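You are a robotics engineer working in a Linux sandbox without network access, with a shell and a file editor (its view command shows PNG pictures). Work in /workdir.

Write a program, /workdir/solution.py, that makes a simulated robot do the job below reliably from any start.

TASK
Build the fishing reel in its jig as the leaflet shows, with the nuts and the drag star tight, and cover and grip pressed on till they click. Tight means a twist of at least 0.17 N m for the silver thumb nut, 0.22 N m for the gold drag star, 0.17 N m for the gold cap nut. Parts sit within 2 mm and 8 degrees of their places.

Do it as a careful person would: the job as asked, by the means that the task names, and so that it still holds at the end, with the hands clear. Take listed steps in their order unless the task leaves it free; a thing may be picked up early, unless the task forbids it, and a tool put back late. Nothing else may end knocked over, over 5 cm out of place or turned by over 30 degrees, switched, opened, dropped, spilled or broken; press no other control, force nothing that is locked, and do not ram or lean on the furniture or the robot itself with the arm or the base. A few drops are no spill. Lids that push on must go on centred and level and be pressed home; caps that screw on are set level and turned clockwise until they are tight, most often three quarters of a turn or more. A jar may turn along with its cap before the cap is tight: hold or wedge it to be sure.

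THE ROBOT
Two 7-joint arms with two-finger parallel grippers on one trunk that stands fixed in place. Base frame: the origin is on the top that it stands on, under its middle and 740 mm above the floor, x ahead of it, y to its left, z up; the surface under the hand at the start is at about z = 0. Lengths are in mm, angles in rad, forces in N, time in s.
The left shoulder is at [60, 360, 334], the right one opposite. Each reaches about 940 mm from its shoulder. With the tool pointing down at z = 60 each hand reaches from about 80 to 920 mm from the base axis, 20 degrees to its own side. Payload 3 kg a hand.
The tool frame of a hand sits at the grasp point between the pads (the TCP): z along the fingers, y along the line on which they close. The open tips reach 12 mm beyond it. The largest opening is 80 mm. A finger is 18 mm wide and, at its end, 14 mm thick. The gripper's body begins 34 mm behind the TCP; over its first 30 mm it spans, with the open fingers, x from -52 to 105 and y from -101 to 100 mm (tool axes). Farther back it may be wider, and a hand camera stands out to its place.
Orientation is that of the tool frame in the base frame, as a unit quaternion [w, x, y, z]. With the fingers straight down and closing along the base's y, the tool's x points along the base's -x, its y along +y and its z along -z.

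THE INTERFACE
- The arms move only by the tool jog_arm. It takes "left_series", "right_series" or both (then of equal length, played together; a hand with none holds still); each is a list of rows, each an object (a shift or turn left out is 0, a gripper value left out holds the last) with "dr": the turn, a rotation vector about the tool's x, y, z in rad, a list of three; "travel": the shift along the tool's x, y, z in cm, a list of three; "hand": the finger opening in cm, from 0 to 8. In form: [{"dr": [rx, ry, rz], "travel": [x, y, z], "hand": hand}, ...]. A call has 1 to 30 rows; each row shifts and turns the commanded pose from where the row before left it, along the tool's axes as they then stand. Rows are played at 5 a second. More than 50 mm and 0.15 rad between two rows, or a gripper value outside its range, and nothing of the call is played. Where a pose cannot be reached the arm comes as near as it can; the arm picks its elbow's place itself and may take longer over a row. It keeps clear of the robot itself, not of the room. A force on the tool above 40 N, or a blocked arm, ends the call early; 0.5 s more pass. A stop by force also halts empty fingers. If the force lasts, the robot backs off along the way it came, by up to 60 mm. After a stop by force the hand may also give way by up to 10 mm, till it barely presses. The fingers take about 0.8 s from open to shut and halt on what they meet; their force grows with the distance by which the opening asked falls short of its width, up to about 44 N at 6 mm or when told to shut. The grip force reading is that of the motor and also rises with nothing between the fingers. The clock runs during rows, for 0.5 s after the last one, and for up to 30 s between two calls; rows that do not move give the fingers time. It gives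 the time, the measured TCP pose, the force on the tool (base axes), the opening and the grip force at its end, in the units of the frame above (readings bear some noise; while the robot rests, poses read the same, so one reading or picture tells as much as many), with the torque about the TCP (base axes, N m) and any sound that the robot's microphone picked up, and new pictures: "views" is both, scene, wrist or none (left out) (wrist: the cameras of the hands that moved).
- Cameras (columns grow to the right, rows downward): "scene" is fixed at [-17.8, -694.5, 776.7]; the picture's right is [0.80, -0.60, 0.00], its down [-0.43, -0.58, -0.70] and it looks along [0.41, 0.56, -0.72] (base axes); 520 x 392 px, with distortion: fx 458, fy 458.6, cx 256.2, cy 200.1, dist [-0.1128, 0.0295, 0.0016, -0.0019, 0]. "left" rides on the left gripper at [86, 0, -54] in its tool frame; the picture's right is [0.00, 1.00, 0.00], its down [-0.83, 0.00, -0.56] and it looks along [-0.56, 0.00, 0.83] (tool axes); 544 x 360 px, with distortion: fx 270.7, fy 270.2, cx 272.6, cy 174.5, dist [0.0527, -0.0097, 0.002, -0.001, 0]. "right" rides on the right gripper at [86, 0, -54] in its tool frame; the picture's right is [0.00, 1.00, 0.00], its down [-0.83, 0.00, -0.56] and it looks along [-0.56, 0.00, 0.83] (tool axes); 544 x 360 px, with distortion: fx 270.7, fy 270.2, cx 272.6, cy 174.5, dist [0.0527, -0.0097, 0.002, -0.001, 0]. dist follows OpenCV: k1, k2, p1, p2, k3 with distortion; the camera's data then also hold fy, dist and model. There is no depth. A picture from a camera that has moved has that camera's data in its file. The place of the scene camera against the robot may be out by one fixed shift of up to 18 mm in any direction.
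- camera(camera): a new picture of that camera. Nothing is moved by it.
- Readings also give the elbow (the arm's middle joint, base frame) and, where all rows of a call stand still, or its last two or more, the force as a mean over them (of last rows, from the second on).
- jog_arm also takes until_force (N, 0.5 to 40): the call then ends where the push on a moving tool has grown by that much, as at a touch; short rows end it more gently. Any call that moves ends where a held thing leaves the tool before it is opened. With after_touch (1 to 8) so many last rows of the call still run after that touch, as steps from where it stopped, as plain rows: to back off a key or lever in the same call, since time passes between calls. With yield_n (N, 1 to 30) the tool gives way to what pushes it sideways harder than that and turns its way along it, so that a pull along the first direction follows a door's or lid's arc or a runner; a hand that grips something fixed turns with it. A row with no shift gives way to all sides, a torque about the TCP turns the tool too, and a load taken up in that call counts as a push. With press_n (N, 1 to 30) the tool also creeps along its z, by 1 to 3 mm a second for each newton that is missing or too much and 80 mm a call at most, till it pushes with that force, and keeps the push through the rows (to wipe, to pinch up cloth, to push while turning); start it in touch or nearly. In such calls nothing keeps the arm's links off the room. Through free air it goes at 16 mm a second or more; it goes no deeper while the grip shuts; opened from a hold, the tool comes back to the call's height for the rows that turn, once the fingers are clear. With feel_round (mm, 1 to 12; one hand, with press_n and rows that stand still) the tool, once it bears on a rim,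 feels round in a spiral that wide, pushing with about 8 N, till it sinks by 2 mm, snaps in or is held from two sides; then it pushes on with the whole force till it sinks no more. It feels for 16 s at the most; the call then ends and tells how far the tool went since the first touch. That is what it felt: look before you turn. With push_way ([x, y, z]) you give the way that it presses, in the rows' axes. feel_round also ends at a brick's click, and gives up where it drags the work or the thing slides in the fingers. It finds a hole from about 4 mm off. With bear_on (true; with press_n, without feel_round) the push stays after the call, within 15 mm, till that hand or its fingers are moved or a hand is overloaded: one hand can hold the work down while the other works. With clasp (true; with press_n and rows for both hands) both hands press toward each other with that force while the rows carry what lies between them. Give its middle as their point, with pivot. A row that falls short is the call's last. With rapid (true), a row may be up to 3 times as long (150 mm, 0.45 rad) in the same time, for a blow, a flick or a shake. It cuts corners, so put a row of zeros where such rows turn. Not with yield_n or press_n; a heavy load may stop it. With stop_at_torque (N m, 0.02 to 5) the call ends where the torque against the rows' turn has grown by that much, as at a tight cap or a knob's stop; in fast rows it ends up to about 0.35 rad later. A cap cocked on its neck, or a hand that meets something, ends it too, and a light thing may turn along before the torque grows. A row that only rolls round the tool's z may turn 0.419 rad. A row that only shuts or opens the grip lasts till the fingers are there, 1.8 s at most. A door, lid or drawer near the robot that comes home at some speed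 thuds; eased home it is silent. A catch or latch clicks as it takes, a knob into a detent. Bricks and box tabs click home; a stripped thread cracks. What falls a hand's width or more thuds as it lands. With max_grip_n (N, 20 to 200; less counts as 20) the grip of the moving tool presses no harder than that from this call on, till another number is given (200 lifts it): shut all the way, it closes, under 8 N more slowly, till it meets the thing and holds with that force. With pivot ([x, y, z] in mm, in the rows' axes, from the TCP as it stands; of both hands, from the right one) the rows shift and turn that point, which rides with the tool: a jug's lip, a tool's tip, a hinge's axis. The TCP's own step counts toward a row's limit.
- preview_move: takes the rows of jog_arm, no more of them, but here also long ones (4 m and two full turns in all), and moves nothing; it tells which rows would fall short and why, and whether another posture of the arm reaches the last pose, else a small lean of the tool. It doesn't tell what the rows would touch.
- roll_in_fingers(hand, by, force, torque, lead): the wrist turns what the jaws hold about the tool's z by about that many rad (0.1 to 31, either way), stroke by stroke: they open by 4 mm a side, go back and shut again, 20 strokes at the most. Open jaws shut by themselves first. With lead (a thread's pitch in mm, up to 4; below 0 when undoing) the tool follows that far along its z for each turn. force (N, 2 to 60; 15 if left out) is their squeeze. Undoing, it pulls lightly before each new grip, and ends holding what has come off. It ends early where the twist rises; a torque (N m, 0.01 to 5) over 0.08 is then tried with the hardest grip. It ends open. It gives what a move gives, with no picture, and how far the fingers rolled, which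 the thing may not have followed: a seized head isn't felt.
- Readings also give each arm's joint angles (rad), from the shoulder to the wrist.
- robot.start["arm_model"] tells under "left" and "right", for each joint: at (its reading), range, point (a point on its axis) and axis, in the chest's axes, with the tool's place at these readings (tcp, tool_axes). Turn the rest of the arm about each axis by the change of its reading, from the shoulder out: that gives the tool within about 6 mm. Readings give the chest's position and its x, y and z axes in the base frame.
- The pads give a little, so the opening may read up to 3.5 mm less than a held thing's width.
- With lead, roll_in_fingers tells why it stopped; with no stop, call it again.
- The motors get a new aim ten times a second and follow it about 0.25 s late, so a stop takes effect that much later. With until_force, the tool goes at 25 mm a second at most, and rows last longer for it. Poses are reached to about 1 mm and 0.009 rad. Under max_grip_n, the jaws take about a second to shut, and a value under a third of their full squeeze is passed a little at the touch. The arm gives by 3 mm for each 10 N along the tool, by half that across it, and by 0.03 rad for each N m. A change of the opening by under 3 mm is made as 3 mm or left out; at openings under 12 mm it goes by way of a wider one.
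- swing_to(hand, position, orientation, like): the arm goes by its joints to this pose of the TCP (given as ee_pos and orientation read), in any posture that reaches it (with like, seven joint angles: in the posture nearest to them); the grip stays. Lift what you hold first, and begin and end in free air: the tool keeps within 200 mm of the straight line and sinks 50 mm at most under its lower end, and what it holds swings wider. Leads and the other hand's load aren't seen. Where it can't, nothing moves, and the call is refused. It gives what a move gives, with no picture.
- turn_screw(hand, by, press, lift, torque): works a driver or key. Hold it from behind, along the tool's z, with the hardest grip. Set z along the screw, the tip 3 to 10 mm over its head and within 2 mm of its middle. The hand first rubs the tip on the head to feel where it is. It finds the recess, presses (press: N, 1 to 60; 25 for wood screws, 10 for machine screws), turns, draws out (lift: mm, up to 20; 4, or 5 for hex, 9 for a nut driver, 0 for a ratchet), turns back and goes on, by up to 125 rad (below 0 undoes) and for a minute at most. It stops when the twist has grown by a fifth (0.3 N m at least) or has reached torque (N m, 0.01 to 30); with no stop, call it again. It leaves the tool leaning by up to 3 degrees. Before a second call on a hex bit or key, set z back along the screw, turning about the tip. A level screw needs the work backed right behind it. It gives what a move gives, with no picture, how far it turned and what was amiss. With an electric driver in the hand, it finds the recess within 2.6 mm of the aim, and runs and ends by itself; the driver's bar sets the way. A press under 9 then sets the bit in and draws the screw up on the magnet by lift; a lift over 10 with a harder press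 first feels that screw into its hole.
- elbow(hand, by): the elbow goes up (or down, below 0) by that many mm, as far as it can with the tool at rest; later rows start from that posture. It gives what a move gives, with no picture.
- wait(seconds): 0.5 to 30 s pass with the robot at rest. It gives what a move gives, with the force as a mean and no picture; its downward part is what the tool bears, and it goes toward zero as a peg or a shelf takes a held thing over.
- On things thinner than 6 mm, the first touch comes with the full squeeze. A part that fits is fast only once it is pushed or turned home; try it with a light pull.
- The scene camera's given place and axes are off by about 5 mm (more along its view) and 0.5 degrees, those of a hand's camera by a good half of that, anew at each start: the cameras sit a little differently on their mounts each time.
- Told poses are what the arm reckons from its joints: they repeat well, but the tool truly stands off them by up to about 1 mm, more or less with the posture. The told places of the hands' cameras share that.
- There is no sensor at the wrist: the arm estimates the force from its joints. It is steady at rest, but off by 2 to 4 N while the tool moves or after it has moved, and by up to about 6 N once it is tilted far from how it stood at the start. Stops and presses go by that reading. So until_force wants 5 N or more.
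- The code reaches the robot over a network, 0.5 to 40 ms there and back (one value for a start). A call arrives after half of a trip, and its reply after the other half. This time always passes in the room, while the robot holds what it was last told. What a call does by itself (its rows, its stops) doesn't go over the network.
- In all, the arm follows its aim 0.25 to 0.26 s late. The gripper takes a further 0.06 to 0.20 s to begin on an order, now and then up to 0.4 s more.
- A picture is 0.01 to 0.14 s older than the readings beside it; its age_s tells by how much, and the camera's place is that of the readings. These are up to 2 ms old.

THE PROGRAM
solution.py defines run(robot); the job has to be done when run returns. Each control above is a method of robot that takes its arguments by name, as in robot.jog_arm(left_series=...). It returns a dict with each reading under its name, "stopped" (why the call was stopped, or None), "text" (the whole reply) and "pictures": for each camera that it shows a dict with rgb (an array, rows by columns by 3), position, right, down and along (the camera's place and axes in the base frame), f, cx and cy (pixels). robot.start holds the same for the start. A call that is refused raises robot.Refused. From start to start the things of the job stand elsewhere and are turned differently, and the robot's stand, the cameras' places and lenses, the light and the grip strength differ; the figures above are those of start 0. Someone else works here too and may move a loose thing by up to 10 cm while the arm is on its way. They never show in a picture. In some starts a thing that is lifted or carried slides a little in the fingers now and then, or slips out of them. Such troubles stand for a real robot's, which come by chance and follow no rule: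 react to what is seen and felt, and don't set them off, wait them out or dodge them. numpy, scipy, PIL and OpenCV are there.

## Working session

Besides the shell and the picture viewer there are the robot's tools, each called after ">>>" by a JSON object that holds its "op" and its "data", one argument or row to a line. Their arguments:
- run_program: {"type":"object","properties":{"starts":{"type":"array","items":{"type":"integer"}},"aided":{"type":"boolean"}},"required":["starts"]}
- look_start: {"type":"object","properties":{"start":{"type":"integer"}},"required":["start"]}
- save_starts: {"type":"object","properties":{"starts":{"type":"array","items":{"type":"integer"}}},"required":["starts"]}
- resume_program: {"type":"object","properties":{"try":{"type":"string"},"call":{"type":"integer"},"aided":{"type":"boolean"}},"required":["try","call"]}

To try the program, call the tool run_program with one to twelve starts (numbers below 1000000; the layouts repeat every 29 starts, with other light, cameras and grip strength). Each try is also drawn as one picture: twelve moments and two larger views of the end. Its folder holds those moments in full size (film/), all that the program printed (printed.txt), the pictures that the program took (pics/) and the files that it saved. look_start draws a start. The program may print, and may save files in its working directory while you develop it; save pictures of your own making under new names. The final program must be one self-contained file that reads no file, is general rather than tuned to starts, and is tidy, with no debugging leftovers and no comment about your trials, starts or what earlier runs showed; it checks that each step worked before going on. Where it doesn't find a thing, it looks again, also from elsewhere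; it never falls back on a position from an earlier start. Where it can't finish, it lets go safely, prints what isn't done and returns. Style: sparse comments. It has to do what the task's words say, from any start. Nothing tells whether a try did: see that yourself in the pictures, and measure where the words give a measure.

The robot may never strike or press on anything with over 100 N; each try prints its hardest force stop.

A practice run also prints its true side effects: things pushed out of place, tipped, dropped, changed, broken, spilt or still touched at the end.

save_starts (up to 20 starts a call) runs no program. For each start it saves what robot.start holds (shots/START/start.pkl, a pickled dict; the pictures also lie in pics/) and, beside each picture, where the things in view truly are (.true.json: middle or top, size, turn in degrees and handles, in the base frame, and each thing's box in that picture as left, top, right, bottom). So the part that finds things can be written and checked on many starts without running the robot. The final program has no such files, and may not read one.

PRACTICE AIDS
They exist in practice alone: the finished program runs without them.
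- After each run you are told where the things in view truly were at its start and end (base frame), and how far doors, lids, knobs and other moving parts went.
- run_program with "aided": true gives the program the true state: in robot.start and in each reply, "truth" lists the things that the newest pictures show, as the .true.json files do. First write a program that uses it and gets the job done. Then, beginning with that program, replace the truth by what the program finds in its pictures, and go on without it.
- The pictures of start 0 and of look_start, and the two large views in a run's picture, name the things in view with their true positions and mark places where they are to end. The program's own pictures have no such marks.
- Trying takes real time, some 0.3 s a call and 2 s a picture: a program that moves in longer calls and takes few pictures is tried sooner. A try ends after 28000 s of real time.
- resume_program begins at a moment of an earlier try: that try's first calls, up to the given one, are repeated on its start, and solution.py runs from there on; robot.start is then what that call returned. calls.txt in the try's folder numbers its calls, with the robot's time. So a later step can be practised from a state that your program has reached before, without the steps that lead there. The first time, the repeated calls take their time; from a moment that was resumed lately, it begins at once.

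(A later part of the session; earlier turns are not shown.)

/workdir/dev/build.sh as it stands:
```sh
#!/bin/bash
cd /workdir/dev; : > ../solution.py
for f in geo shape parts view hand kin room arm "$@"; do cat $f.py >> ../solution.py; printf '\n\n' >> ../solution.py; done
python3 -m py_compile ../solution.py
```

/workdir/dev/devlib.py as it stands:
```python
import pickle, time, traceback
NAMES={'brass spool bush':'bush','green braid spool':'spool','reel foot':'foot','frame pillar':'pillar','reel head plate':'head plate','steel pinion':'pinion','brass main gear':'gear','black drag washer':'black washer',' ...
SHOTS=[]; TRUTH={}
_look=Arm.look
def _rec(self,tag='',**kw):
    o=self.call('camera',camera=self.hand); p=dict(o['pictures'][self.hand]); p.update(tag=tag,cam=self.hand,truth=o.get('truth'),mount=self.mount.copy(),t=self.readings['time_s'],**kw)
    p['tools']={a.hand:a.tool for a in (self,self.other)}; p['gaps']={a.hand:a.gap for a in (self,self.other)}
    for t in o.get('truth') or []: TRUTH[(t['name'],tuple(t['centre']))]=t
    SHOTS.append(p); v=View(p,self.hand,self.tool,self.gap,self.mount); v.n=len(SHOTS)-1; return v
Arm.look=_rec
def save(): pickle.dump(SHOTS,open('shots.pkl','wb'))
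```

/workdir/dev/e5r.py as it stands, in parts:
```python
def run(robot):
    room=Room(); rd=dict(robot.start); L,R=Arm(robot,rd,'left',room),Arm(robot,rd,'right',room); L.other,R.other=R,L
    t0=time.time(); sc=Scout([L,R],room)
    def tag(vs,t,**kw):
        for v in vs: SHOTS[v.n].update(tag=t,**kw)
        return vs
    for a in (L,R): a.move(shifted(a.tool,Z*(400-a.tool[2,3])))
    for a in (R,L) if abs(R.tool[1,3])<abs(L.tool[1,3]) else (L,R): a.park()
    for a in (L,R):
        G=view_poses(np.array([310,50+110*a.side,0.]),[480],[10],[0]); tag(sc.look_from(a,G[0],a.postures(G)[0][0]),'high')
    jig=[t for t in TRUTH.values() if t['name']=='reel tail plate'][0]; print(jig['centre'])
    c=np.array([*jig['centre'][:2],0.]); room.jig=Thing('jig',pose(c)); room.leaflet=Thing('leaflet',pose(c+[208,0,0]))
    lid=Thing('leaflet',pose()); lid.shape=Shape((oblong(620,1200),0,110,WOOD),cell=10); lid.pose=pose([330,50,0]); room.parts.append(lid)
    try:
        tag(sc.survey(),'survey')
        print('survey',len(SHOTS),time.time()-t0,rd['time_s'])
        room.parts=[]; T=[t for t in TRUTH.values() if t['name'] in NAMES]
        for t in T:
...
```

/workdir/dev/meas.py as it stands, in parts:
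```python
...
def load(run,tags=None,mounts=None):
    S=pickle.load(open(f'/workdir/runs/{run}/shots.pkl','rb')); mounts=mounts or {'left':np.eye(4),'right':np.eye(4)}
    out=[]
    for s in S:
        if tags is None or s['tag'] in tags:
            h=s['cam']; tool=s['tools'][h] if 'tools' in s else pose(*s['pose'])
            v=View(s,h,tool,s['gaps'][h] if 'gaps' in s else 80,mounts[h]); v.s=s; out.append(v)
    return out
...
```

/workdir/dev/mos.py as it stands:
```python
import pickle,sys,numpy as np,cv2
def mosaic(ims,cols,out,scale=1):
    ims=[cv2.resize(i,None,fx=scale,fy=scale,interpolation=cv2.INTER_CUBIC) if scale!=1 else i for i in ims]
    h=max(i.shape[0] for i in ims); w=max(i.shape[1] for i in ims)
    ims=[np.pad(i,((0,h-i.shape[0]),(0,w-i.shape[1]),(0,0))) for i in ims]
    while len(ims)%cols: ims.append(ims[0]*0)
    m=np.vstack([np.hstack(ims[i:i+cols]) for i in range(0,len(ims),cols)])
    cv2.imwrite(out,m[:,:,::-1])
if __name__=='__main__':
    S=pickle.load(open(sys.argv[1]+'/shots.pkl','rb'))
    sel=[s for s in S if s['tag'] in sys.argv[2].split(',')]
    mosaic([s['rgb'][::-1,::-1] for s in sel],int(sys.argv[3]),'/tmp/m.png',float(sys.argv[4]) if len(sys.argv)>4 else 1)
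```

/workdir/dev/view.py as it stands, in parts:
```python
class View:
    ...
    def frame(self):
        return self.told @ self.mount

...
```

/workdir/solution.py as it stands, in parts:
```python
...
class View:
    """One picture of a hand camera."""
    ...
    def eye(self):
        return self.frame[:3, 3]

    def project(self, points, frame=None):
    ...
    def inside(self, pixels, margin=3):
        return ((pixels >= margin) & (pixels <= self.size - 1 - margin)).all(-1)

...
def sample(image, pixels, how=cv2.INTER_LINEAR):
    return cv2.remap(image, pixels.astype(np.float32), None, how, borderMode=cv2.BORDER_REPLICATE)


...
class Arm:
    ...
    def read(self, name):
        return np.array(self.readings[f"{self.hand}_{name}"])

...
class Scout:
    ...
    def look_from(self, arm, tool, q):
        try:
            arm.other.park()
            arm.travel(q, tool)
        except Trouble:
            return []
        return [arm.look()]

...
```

>>> {"op": "run_program", "data": {
  "starts": [14,8],
  "aided": true
}}

```text
start 14: the program crashed; ended at 11 s after 9 calls; force stops 0; side effects: none; picture: runs/009_start14/film.png
truly, at the start (base frame, mm): brass spool bush middle [450.0, 37.0, 8.0], turned 26.0 degrees; green braid spool middle [184.0, 504.0, 46.0], turned 139.0 degrees; reel foot middle [117.0, 181.0, 13.0], turned 95.0 degrees; frame pillar middle [268.0, 357.0, 42.0], turned -92.0 degrees; frame pillar middle [265.0, 302.0, 42.0], turned -92.0 degrees; reel head plate middle [381.0, 259.0, 48.0], turned -92.0 degrees; steel pinion middle [410.0, 51.0, 6.0], turned -148.0 degrees; brass main gear middle [54.0, -234.0, 5.0], turned 129.0 degrees; black drag washer middle [355.0, -56.0, 19.0], turned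 -90.0 degrees; steel drag washer middle [355.0, -126.0, 20.0], turned -90.0 degrees; black drag washer middle [355.0, -196.0, 19.0], turned -90.0 degrees; flanged drag sleeve middle [414.0, -181.0, 19.0], turned 85.0 degrees; crank arm middle [358.0, -362.0, 15.0], turned -101.0 degrees; silver thumb nut middle [294.0, 190.0, 9.0], turned -39.0 degrees; black gear cover middle [427.0, 135.0, 13.0], turned 8.0 degrees; gold drag star middle [173.0, -101.0, 6.0], turned -136.0 degrees
truly, at the end (base frame, mm): brass spool bush middle [450.0, 37.0, 8.0], turned 26.0 degrees; green braid spool middle [184.0, 504.0, 46.0], turned 139.0 degrees; reel foot middle [117.0, 181.0, 13.0], turned 95.0 degrees; frame pillar middle [268.0, 357.0, 42.0], turned -92.0 degrees; frame pillar middle [265.0, 302.0, 42.0], turned -92.0 degrees; reel head plate middle [381.0, 259.0, 48.0], turned -92.0 degrees; steel pinion middle [410.0, 51.0, 6.0], turned -148.0 degrees; brass main gear middle [54.0, -234.0, 5.0], turned 129.0 degrees; black drag washer middle [355.0, -56.0, 19.0], turned -90.0 degrees; steel drag washer middle [355.0, -126.0, 20.0], turned -90.0 degrees; black drag washer middle [355.0, -196.0, 19.0], turned -90.0 degrees; flanged drag sleeve middle [414.0, -181.0, 19.0], turned 85.0 degrees; crank arm middle [358.0, -362.0, 15.0], turned -101.0 degrees; silver thumb nut middle [326.0, 541.0, 7.0], turned 91.0 degrees; silver thumb nut middle [294.0, 190.0, 9.0], turned -39.0 degrees; black gear cover middle [427.0, 135.0, 13.0], turned 8.0 degrees
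Traceback (most recent call last):
  File "solution.py", line 793, in run
    jig=[t for t in TRUTH.values() if t['name']=='reel tail plate'][0]; print(jig['centre'])
        ~~~~~~~~~~~~~~~~~~~~~~~~~~~~~~~~~~~~~~~~~~~~~~~~~~~~~~~~~~~^^^
IndexError: list index out of range

start 8: the program crashed; ended at 11 s after 9 calls; force stops 0; side effects: none; picture: runs/009_start8/film.png
truly, at the start (base frame, mm): brass spool bush middle [230.0, 252.0, 11.0], turned -87.0 degrees; green braid spool middle [362.0, 500.0, 47.0], turned 66.0 degrees; reel foot middle [278.0, 209.0, 23.0], turned 0.0 degrees; frame pillar middle [283.0, 310.0, 42.0], turned -90.0 degrees; frame pillar middle [283.0, 255.0, 42.0], turned -90.0 degrees; reel head plate middle [586.0, 446.0, 38.0], turned -174.0 degrees; steel pinion middle [330.0, -342.0, 16.0], turned -56.0 degrees; brass main gear middle [75.0, -37.0, 5.0], turned -83.0 degrees; black drag washer middle [358.0, -98.0, 19.0], turned -89.0 degrees; steel drag washer middle [359.0, -168.0, 20.0], turned -89.0 degrees; black drag washer middle [359.0, -238.0, 19.0], turned -89.0 degrees; flanged drag sleeve middle [214.0, -389.0, 9.0], turned -13.0 degrees; crank arm middle [499.0, -280.0, 15.0], turned -18.0 degrees; silver thumb nut middle [223.0, 400.0, 7.0], turned 65.0 degrees; silver thumb nut middle [294.0, 378.0, 17.0], turned 95.0 degrees; black gear cover middle [131.0, 64.0, 13.0], turned -5.0 degrees
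truly, at the end (base frame, mm): brass spool bush middle [230.0, 252.0, 11.0], turned -87.0 degrees; green braid spool middle [362.0, 500.0, 47.0], turned 66.0 degrees; reel foot middle [278.0, 209.0, 23.0], turned 0.0 degrees; frame pillar middle [283.0, 310.0, 42.0], turned -90.0 degrees; frame pillar middle [283.0, 255.0, 42.0], turned -90.0 degrees; reel head plate middle [586.0, 446.0, 38.0], turned -174.0 degrees; steel pinion middle [330.0, -342.0, 16.0], turned -56.0 degrees; brass main gear middle [75.0, -37.0, 5.0], turned -83.0 degrees; black drag washer middle [358.0, -98.0, 19.0], turned -89.0 degrees; steel drag washer middle [359.0, -168.0, 20.0], turned -89.0 degrees; black drag washer middle [359.0, -238.0, 19.0], turned -89.0 degrees; flanged drag sleeve middle [214.0, -389.0, 9.0], turned -13.0 degrees; crank arm middle [499.0, -280.0, 15.0], turned -18.0 degrees; silver thumb nut middle [223.0, 400.0, 7.0], turned 65.0 degrees; silver thumb nut middle [294.0, 378.0, 17.0], turned 95.0 degrees; black gear cover middle [131.0, 64.0, 13.0], turned -5.0 degrees
Traceback (most recent call last):
  File "solution.py", line 793, in run
    jig=[t for t in TRUTH.values() if t['name']=='reel tail plate'][0]; print(jig['centre'])
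        ~~~~~~~~~~~~~~~~~~~~~~~~~~~~~~~~~~~~~~~~~~~~~~~~~~~~~~~~~~~^^^
IndexError: list index out of range
```

```bash
ls /workdir/runs
```

```text
002_start1
003_start1
004_start2
006_start2
007_start0
007_start2
008_start14
008_start8
009_start14
009_start8
```

```bash
cd /workdir; ls runs/009_start14 runs/009_start14/pics; cat runs/009_start14/calls.txt | cut -c1-250; python3 - <<'EOF'
import pickle
for r in ('004_start2','006_start2','007_start2'):
  S=pickle.load(open(f'/workdir/runs/{r}/shots.pkl','rb'))
  for s in S[:30]:
    n=[t['name'] for t in s.get('truth') or []]
    print(r,s['tag'],len(n),[x for x in n if 'tail' in x or 'jig' in x or 'cap' in x or 'grip' in x])
EOF
```

```text
runs/009_start14:
calls.txt
film
film.png
pics
printed.txt
solution.py

runs/009_start14/pics:
000_left.json
000_left.png
000_right.json
000_right.png
000_scene.json
000_scene.png
007_left.json
007_left.png
011_right.json
011_right.png
1 1.0 s jog_arm
2 2.1 s jog_arm
3 4.2 s swing_to
4 5.5 s swing_to
5 7.2 s swing_to
6 7.2 s camera
7 8.9 s swing_to
8 10.9 s swing_to
9 10.9 s camera
004_start2 survey 16 []
004_start2 survey 16 []
004_start2 survey 16 []
004_start2 survey 16 []
004_start2 jig 16 []
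004_start2 jig 16 []
004_start2 jig 16 []
004_start2 jig 16 []
004_start2 foot 16 []
004_start2 foot 16 []
004_start2 foot 16 []
004_start2 foot 16 []
004_start2 foot 16 []
004_start2 head 16 []
004_start2 head 16 []
004_start2 spool 16 []
004_start2 pillar 16 []
004_start2 survey 16 []
004_start2 survey 16 []
004_start2 survey 16 []
004_start2 survey 16 []
004_start2 hand 16 []
004_start2 hand 16 []
004_start2 hand 16 []
006_start2 fing 16 []
006_start2 fing 16 []
006_start2 fing 16 []
006_start2 fing 16 []
006_start2 fing 16 []
006_start2 jig 16 []
006_start2 jig 16 []
006_start2 jig 16 []
006_start2 jig 16 []
006_start2 jig 16 []
006_start2 jig 16 []
006_start2 jig 16 []
006_start2 jig 16 []
006_start2 jig 16 []
006_start2 jig 16 []
006_start2 jig 16 []
006_start2 jig 16 []
006_start2 jig 16 []
006_start2 jig 16 []
007_start2 pinion:pre 16 []
007_start2 pinion:pre 16 []
007_start2 pinion:at 16 []
007_start2 pinion:hand 16 []
007_start2 pinion:side 16 []
007_start2 pinion:side 16 []
007_start2 gear:pre 16 []
007_start2 gear:pre 16 []
007_start2 gear:at 16 []
007_start2 gear:hand 16 []
007_start2 gear:side 16 []
007_start2 gear:side 16 []
007_start2 black:pre 16 []
007_start2 black:pre 16 []
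007_start2 black:at 16 []
007_start2 black:hand 16 []
007_start2 black:side 16 []
007_start2 black:side 16 []
007_start2 steel:pre 16 []
007_start2 steel:pre 16 []
007_start2 steel:at 16 []
007_start2 steel:hand 16 []
007_start2 steel:side 16 []
007_start2 steel:side 16 []
007_start2 star:pre 16 []
007_start2 star:pre 16 []
007_start2 star:at 16 []
007_start2 star:hand 16 []
007_start2 star:side 16 []
007_start2 star:side 16 []
```

```bash
cd /workdir; cat runs/009_start14/pics/007_left.json; python3 - <<'EOF'
import sys,cv2
sys.path.insert(0,'/workdir/dev'); from mos import mosaic
ims=[cv2.imread(f'/workdir/runs/009_start{k}/pics/{n}.png')[::-1,::-1,::-1] for k in (14,8) for n in ('007_left','011_right')]
mosaic(ims,2,'/tmp/m.png',1.5)
EOF
```

```text
{"position": [226.6, 160.0, 472.3], "right": [-0.0003, 1.0, 0.001], "down": [0.985, 0.0001, 0.1721], "along": [0.1721, 0.0012, -0.985], "f": 270.7, "cx": 272.6, "cy": 174.5, "fy": 270.2, "dist": [0.0527, -0.0097, 0.002, -0.001, 0], "model": "radial", "age_s": 0.097}
```

View /tmp/m.png

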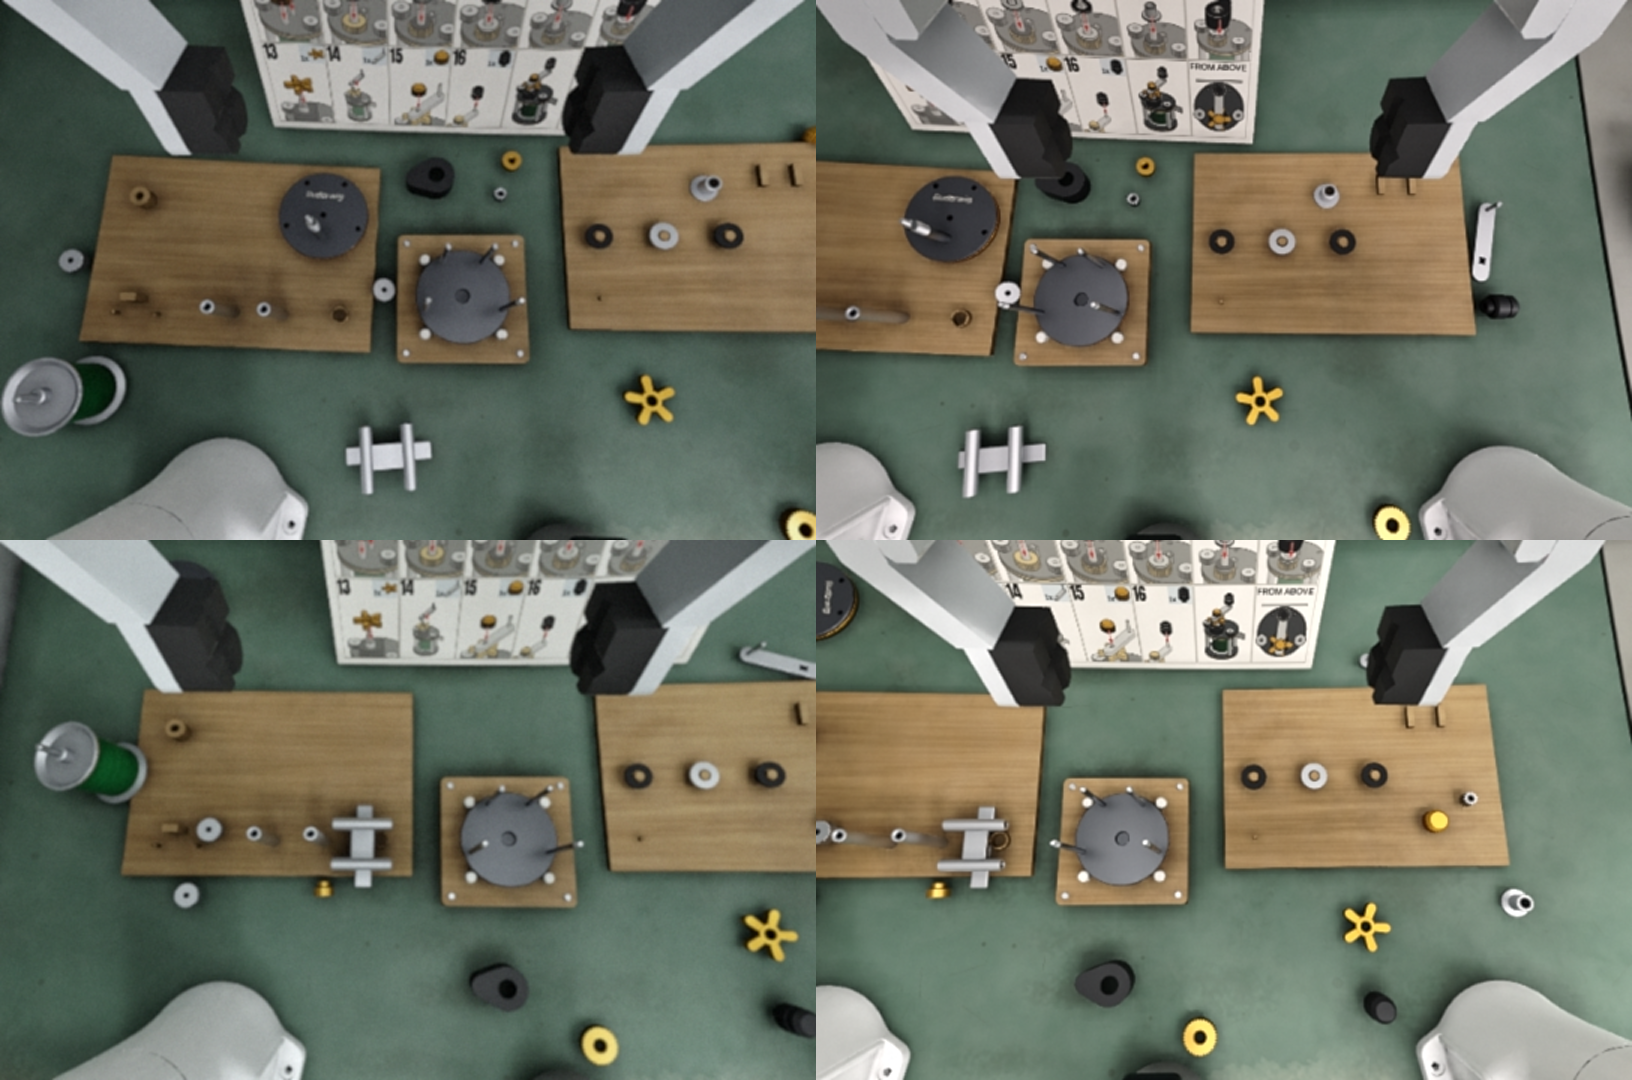

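```bash
cd /workdir/dev; cat >> devlib.py <<'EOF'
def quickjig(views):
    gx,gy=np.meshgrid(np.arange(60,520,2.),np.arange(-260,340,2.),indexing='ij'); P=np.stack([gx,gy,gx*0+18],-1)
    W=0
    for v in views:
        px=v.project(P); c=np.log(sample(v.rgb,px).astype(np.float32)+8)
        W=W+np.where(v.inside(px),np.where(c[...,0]-c[...,2]>0.3,1,-1),0)
    a,b=np.meshgrid(np.arange(-80,81,2.),np.arange(-80,81,2.)); m=np.maximum(abs(a),abs(b)); r=np.hypot(a,b)
    K=np.where(r<50,-1,np.where((m<71)&(r>54),1,np.where(m>74,-1,0))).astype(np.float32)
    s=cv2.filter2D(W.astype(np.float32),-1,K); i=np.unravel_index(s.argmax(),s.shape)
    return np.array([gx[i],gy[i],0.])
EOF
python3 - <<'EOF'
s=open('/workdir/dev/e5r.py').read()
s=s.replace("    for a in (L,R):\n        G=","    hv=[]\n    for a in (L,R):\n        G=").replace("; tag(sc.look_from(a,G[0]","; hv+=tag(sc.look_from(a,G[0]")
s=s.replace("""    jig=[t for t in TRUTH.values() if t['name']=='reel tail plate'][0]; print(jig['centre'])
    c=np.array([*jig['centre'][:2],0.]);""","    c=quickjig(hv); print(c);")
open('/workdir/dev/e5r.py','w').write(s)
EOF
./build.sh scout devlib e5r; cd /tmp; cat > t2.py <<'EOF'
exec(open('/workdir/solution.py').read()); import json
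for k in (14,8):
    vs=[]
    for n in ('007_left','011_right'):
        p=json.load(open(f'/workdir/runs/009_start{k}/pics/{n}.json')); p['rgb']=cv2.imread(f'/workdir/runs/009_start{k}/pics/{n}.png')[:,:,::-1].copy()
        vs.append(View(p,'l',None,80,np.eye(4)))
    print(quickjig(vs))
EOF
python3 t2.py
```

```text
[282.  98.   0.]
[284.  48.   0.]
```

>>> {"op": "run_program", "data": {
  "starts": [14,8],
  "aided": true
}}

```text
start 14: the program ran to its end; ended at 302 s after 211 calls; force stops 0; side effects: none; picture: runs/010_start14/film.png
truly, at the start (base frame, mm): brass spool bush middle [450.0, 37.0, 8.0], turned 26.0 degrees; green braid spool middle [184.0, 504.0, 46.0], turned 139.0 degrees; reel foot middle [117.0, 181.0, 13.0], turned 95.0 degrees; frame pillar middle [268.0, 357.0, 42.0], turned -92.0 degrees; frame pillar middle [265.0, 302.0, 42.0], turned -92.0 degrees; reel head plate middle [381.0, 259.0, 48.0], turned -92.0 degrees; steel pinion middle [410.0, 51.0, 6.0], turned -148.0 degrees; brass main gear middle [54.0, -234.0, 5.0], turned 129.0 degrees; black drag washer middle [355.0, -56.0, 19.0], turned -90.0 degrees; steel drag washer middle [355.0, -126.0, 20.0], turned -90.0 degrees; black drag washer middle [355.0, -196.0, 19.0], turned -90.0 degrees; flanged drag sleeve middle [414.0, -181.0, 19.0], turned 85.0 degrees; crank arm middle [358.0, -362.0, 15.0], turned -101.0 degrees; silver thumb nut middle [294.0, 190.0, 9.0], turned -39.0 degrees; black gear cover middle [427.0, 135.0, 13.0], turned 8.0 degrees; gold drag star middle [173.0, -101.0, 6.0], turned -136.0 degrees
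truly, at the end (base frame, mm): brass spool bush middle [450.0, 37.0, 8.0], turned 26.0 degrees; green braid spool middle [184.0, 504.0, 46.0], turned 139.0 degrees; reel foot middle [117.0, 181.0, 13.0], turned 95.0 degrees; frame pillar middle [268.0, 357.0, 42.0], turned -92.0 degrees; frame pillar middle [265.0, 302.0, 42.0], turned -92.0 degrees; reel head plate middle [381.0, 259.0, 48.0], turned -92.0 degrees; steel pinion middle [410.0, 51.0, 6.0], turned -148.0 degrees; brass main gear middle [54.0, -234.0, 5.0], turned 129.0 degrees; silver thumb nut middle [294.0, 190.0, 9.0], turned -39.0 degrees; black gear cover middle [427.0, 135.0, 13.0], turned 8.0 degrees; gold drag star middle [173.0, -101.0, 6.0], turned -136.0 degrees; gold cap nut middle [477.0, -315.0, 13.0], turned -64.0 degrees; parts board middle [340.0, 359.0, 17.0], turned -92.0 degrees; reel tail plate middle [285.0, 100.0, 62.0], turned -90.0 degrees; leaflet middle [588.0, 113.0, 133.0], turned -92.0 degrees
[282.  98.   0.]
survey 25 92.26778507232666 68.6
17
few spool [184.0, 504.0, 46.0]
few nut [326.0, 541.0, 7.0]
done 495.1382896900177 302.0 77

start 8: the program ran to its end; ended at 274 s after 192 calls; force stops 0; side effects: none; picture: runs/010_start8/film.png
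truly, at the start (base frame, mm): brass spool bush middle [230.0, 252.0, 11.0], turned -87.0 degrees; green braid spool middle [362.0, 500.0, 47.0], turned 66.0 degrees; reel foot middle [278.0, 209.0, 23.0], turned 0.0 degrees; frame pillar middle [283.0, 310.0, 42.0], turned -90.0 degrees; frame pillar middle [283.0, 255.0, 42.0], turned -90.0 degrees; reel head plate middle [586.0, 446.0, 38.0], turned -174.0 degrees; steel pinion middle [330.0, -342.0, 16.0], turned -56.0 degrees; brass main gear middle [75.0, -37.0, 5.0], turned -83.0 degrees; black drag washer middle [358.0, -98.0, 19.0], turned -89.0 degrees; steel drag washer middle [359.0, -168.0, 20.0], turned -89.0 degrees; black drag washer middle [359.0, -238.0, 19.0], turned -89.0 degrees; flanged drag sleeve middle [214.0, -389.0, 9.0], turned -13.0 degrees; crank arm middle [499.0, -280.0, 15.0], turned -18.0 degrees; silver thumb nut middle [223.0, 400.0, 7.0], turned 65.0 degrees; silver thumb nut middle [294.0, 378.0, 17.0], turned 95.0 degrees; black gear cover middle [131.0, 64.0, 13.0], turned -5.0 degrees
truly, at the end (base frame, mm): brass spool bush middle [230.0, 252.0, 11.0], turned -87.0 degrees; green braid spool middle [362.0, 500.0, 47.0], turned 66.0 degrees; reel foot middle [278.0, 209.0, 23.0], turned 0.0 degrees; reel head plate middle [586.0, 446.0, 38.0], turned -174.0 degrees; brass main gear middle [75.0, -37.0, 5.0], turned -83.0 degrees; black drag washer middle [359.0, -238.0, 19.0], turned -89.0 degrees; crank arm middle [499.0, -280.0, 15.0], turned -18.0 degrees; silver thumb nut middle [223.0, 400.0, 7.0], turned 65.0 degrees; silver thumb nut middle [294.0, 378.0, 17.0], turned 95.0 degrees; black gear cover middle [131.0, 64.0, 13.0], turned -5.0 degrees; gold drag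 star middle [188.0, -221.0, 6.0], turned -93.0 degrees; black crank grip middle [107.0, -225.0, 16.0], turned 59.0 degrees; parts board middle [355.0, 315.0, 17.0], turned -90.0 degrees; reel tail plate middle [285.0, 50.0, 62.0], turned -90.0 degrees
[284.  48.   0.]
survey 23 91.96023607254028 64.5
16
few crank [499.0, -280.0, 15.0]
few nut [223.0, 400.0, 7.0]
few head plate [586.0, 446.0, 38.0]
few spool [362.0, 500.0, 47.0]
done 444.0622684955597 274.1 68
```

```bash
ls /workdir/runs
```

```text
002_start1
003_start1
004_start2
006_start2
007_start0
007_start2
008_start14
008_start8
009_start14
009_start8
010_start14
010_start8
```

```bash
cd /workdir; python3 dev/mos.py runs/010_start14 survey 4 0.75
```

```text
(no output)
```

View /tmp/m.png

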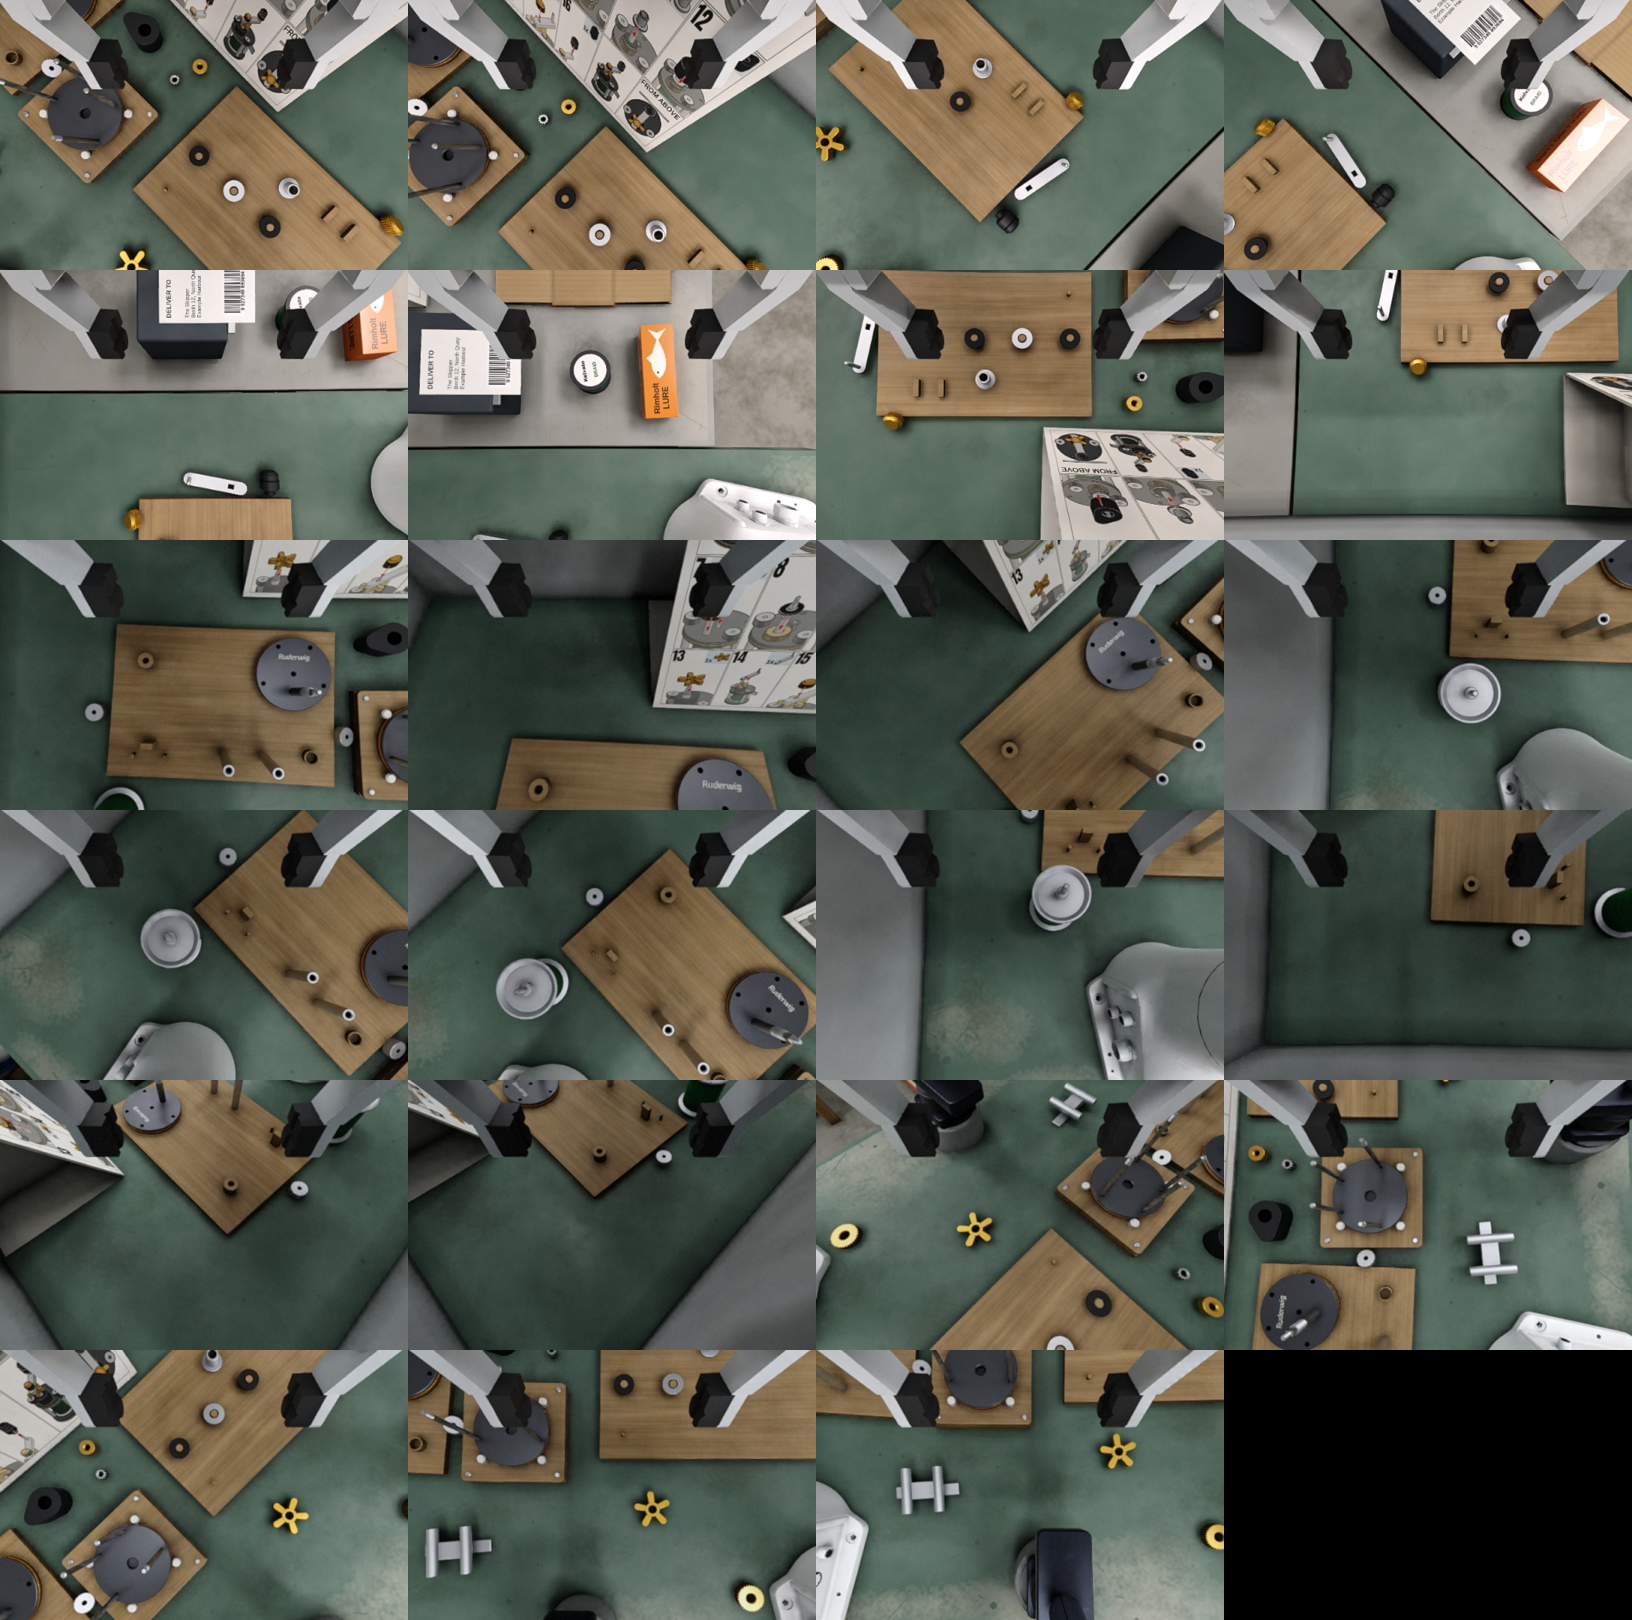

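```bash
cd /workdir; cat > /tmp/t3.py <<'EOF'
exec(open('/workdir/dev/meas.py').read())
def top(vs,z,rx,ry,s,step=50):
    A,B=np.meshgrid(np.arange(ry[1],ry[0],-1/s),np.arange(rx[1],rx[0],-1/s)); P=np.stack([B,A,A*0+z],-1)
    best=np.full(A.shape,9e9); im=np.zeros(A.shape+(3,),np.uint8)
    for v in vs:
        px=v.project(P); d=np.linalg.norm((P-v.eye)[...,:2],axis=-1)+1e9*~(v.inside(px)&(px[...,1]<235)&((P-v.eye)@v.frame[:3,2]>100))
        m=d<best; best[m]=d[m]; im[m]=sample(v.rgb,px)[m]
    im[best>1e8]=0; im=(255*(im/255.)**0.7).astype(np.uint8); o=im.copy()
    for x in range(-500,1000,step):
        r=int((rx[1]-x)*s); cv2.line(o,(0,r),(9999,r),(255,0,0),1); c=int((ry[1]-x)*s); cv2.line(o,(c,0),(c,9999),(255,0,0),1)
    im=cv2.addWeighted(im,.8,o,.2,0)
    for x in range(-500,1000,step):
        cv2.putText(im,str(x),(2,int((rx[1]-x)*s)-2),0,.35,(255,255,0),1); cv2.putText(im,str(x),(int((ry[1]-x)*s)+2,12),0,.35,(255,255,0),1)
    return im
if __name__=='__main__':
  mosaic([top(load(r,['survey']),0,(-50,850),(-650,800),1.0) for r in ('010_start14','010_start8')],1,'/tmp/m.png')
EOF
python3 /tmp/t3.py
```

```text
(no output)
```

View /tmp/m.png

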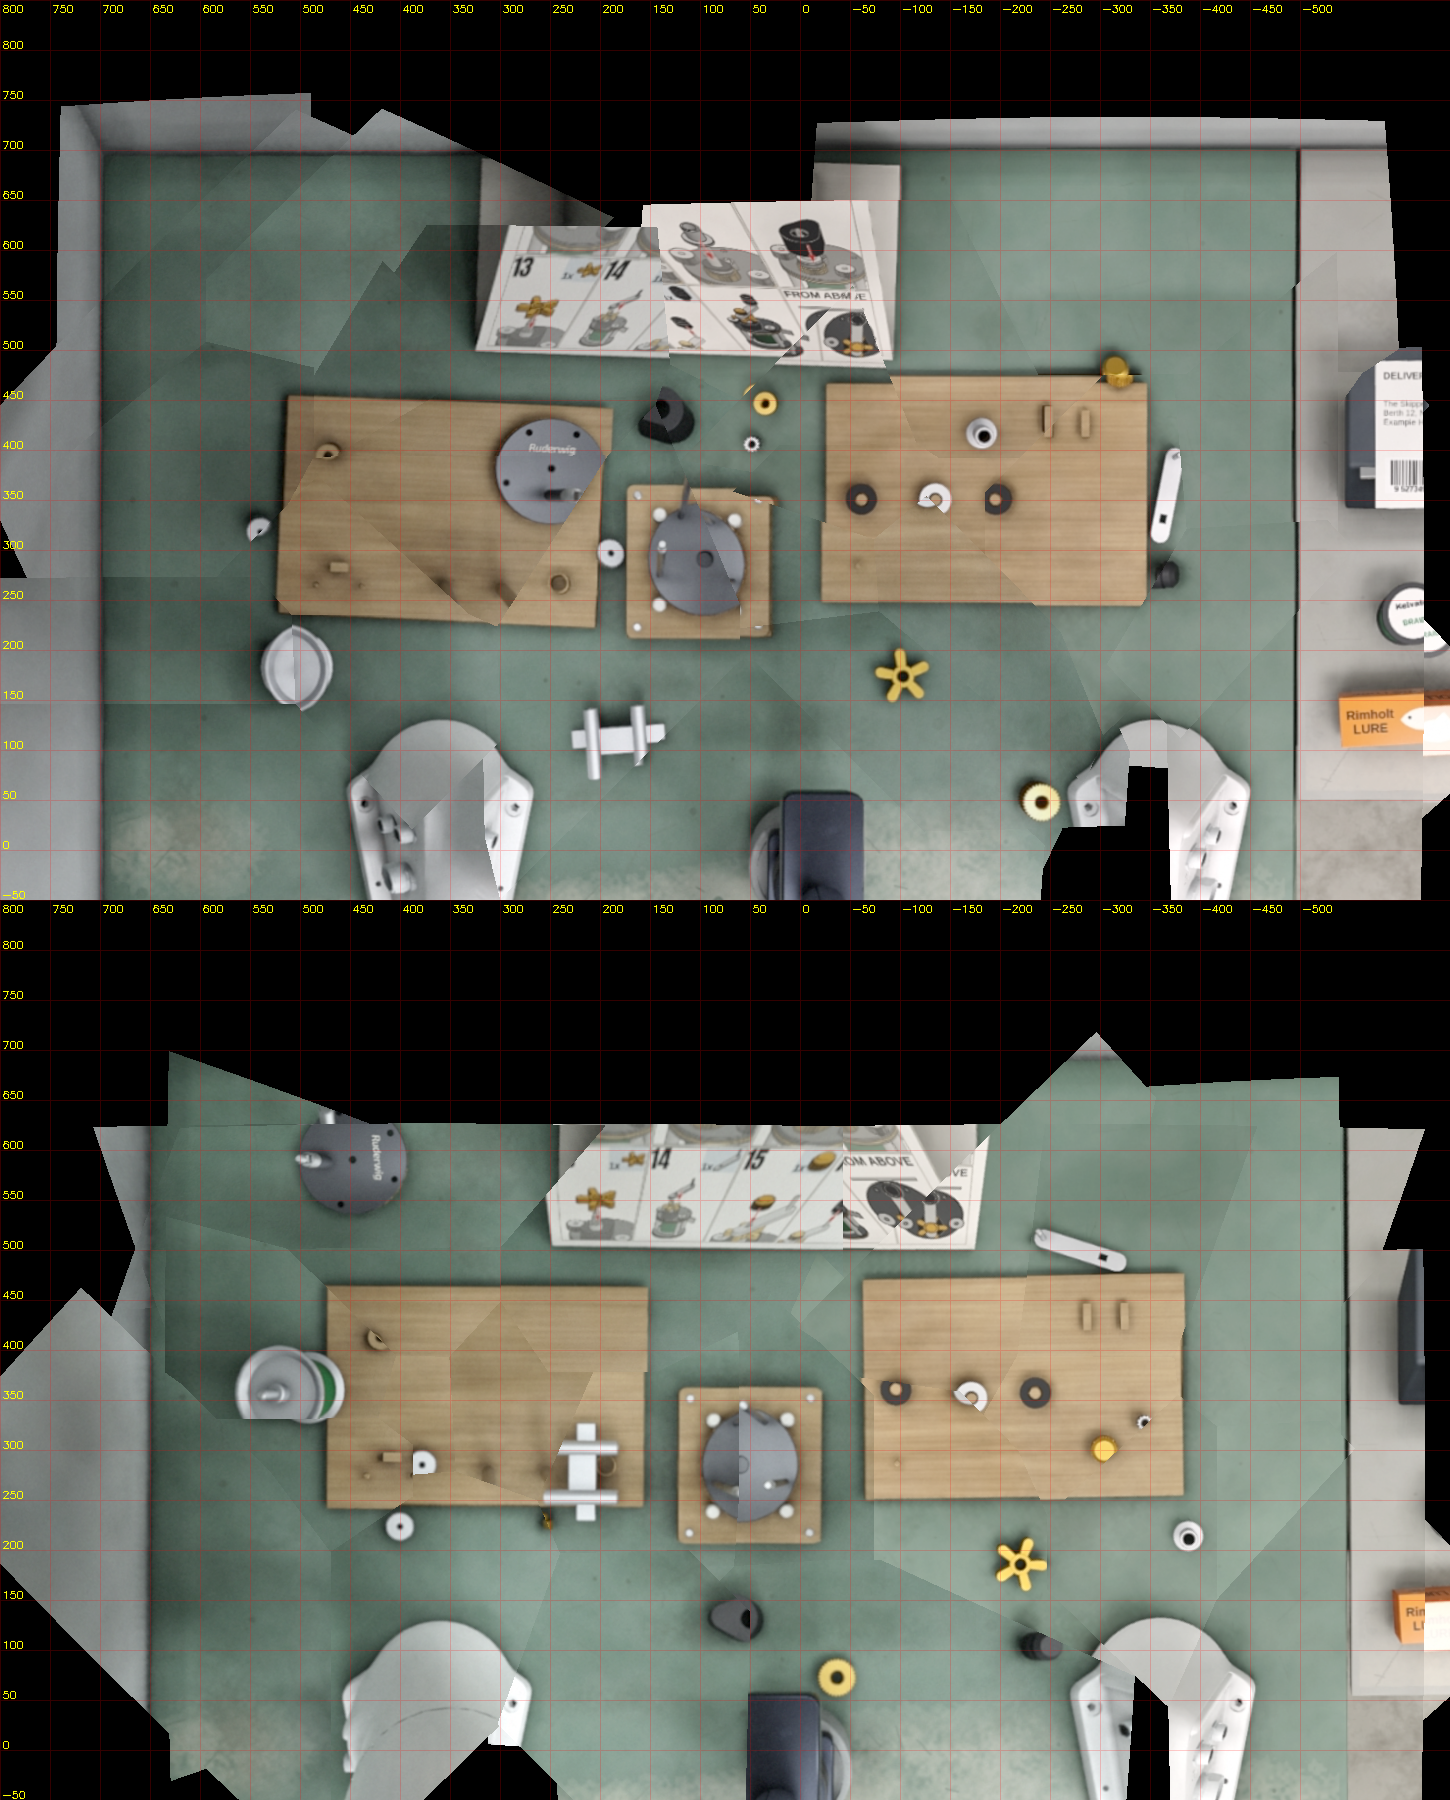

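```bash
cd /workdir; cat > /tmp/t4.py <<'EOF'
exec(open('/workdir/dev/meas.py').read())
def crop(v,c,r,W=260):
    px=v.project(np.array(c,float)); half=r*270/np.linalg.norm(v.eye-c); s=W/2/half
    up=v.project(np.array(c,float)+Z)-px; a=np.arctan2(up[0],-up[1]); Rm=s*np.array([[np.cos(a),np.sin(a)],[-np.sin(a),np.cos(a)]])
    im=cv2.warpAffine(v.rgb,np.c_[Rm,W/2-Rm@px],(W,W),flags=cv2.INTER_CUBIC); return (255*(im/255.)**0.7).astype(np.uint8)
if __name__=='__main__':
  ims=[]
  for r in sys.argv[2].split(','):
    for v in load(r,['close']):
        t=v.s['thing']
        if any(k in t['name'] for k in sys.argv[1].split(',')): ims.append(crop(v,t['centre'],np.linalg.norm(t['size'])*0.5,int(sys.argv[3])))
  mosaic(ims,int(sys.argv[4]),'/tmp/m.png')
EOF
python3 /tmp/t4.py bush,sleeve,star,cap,grip,cover,crank 010_start14,010_start8 260 6
```

```text
(no output)
```

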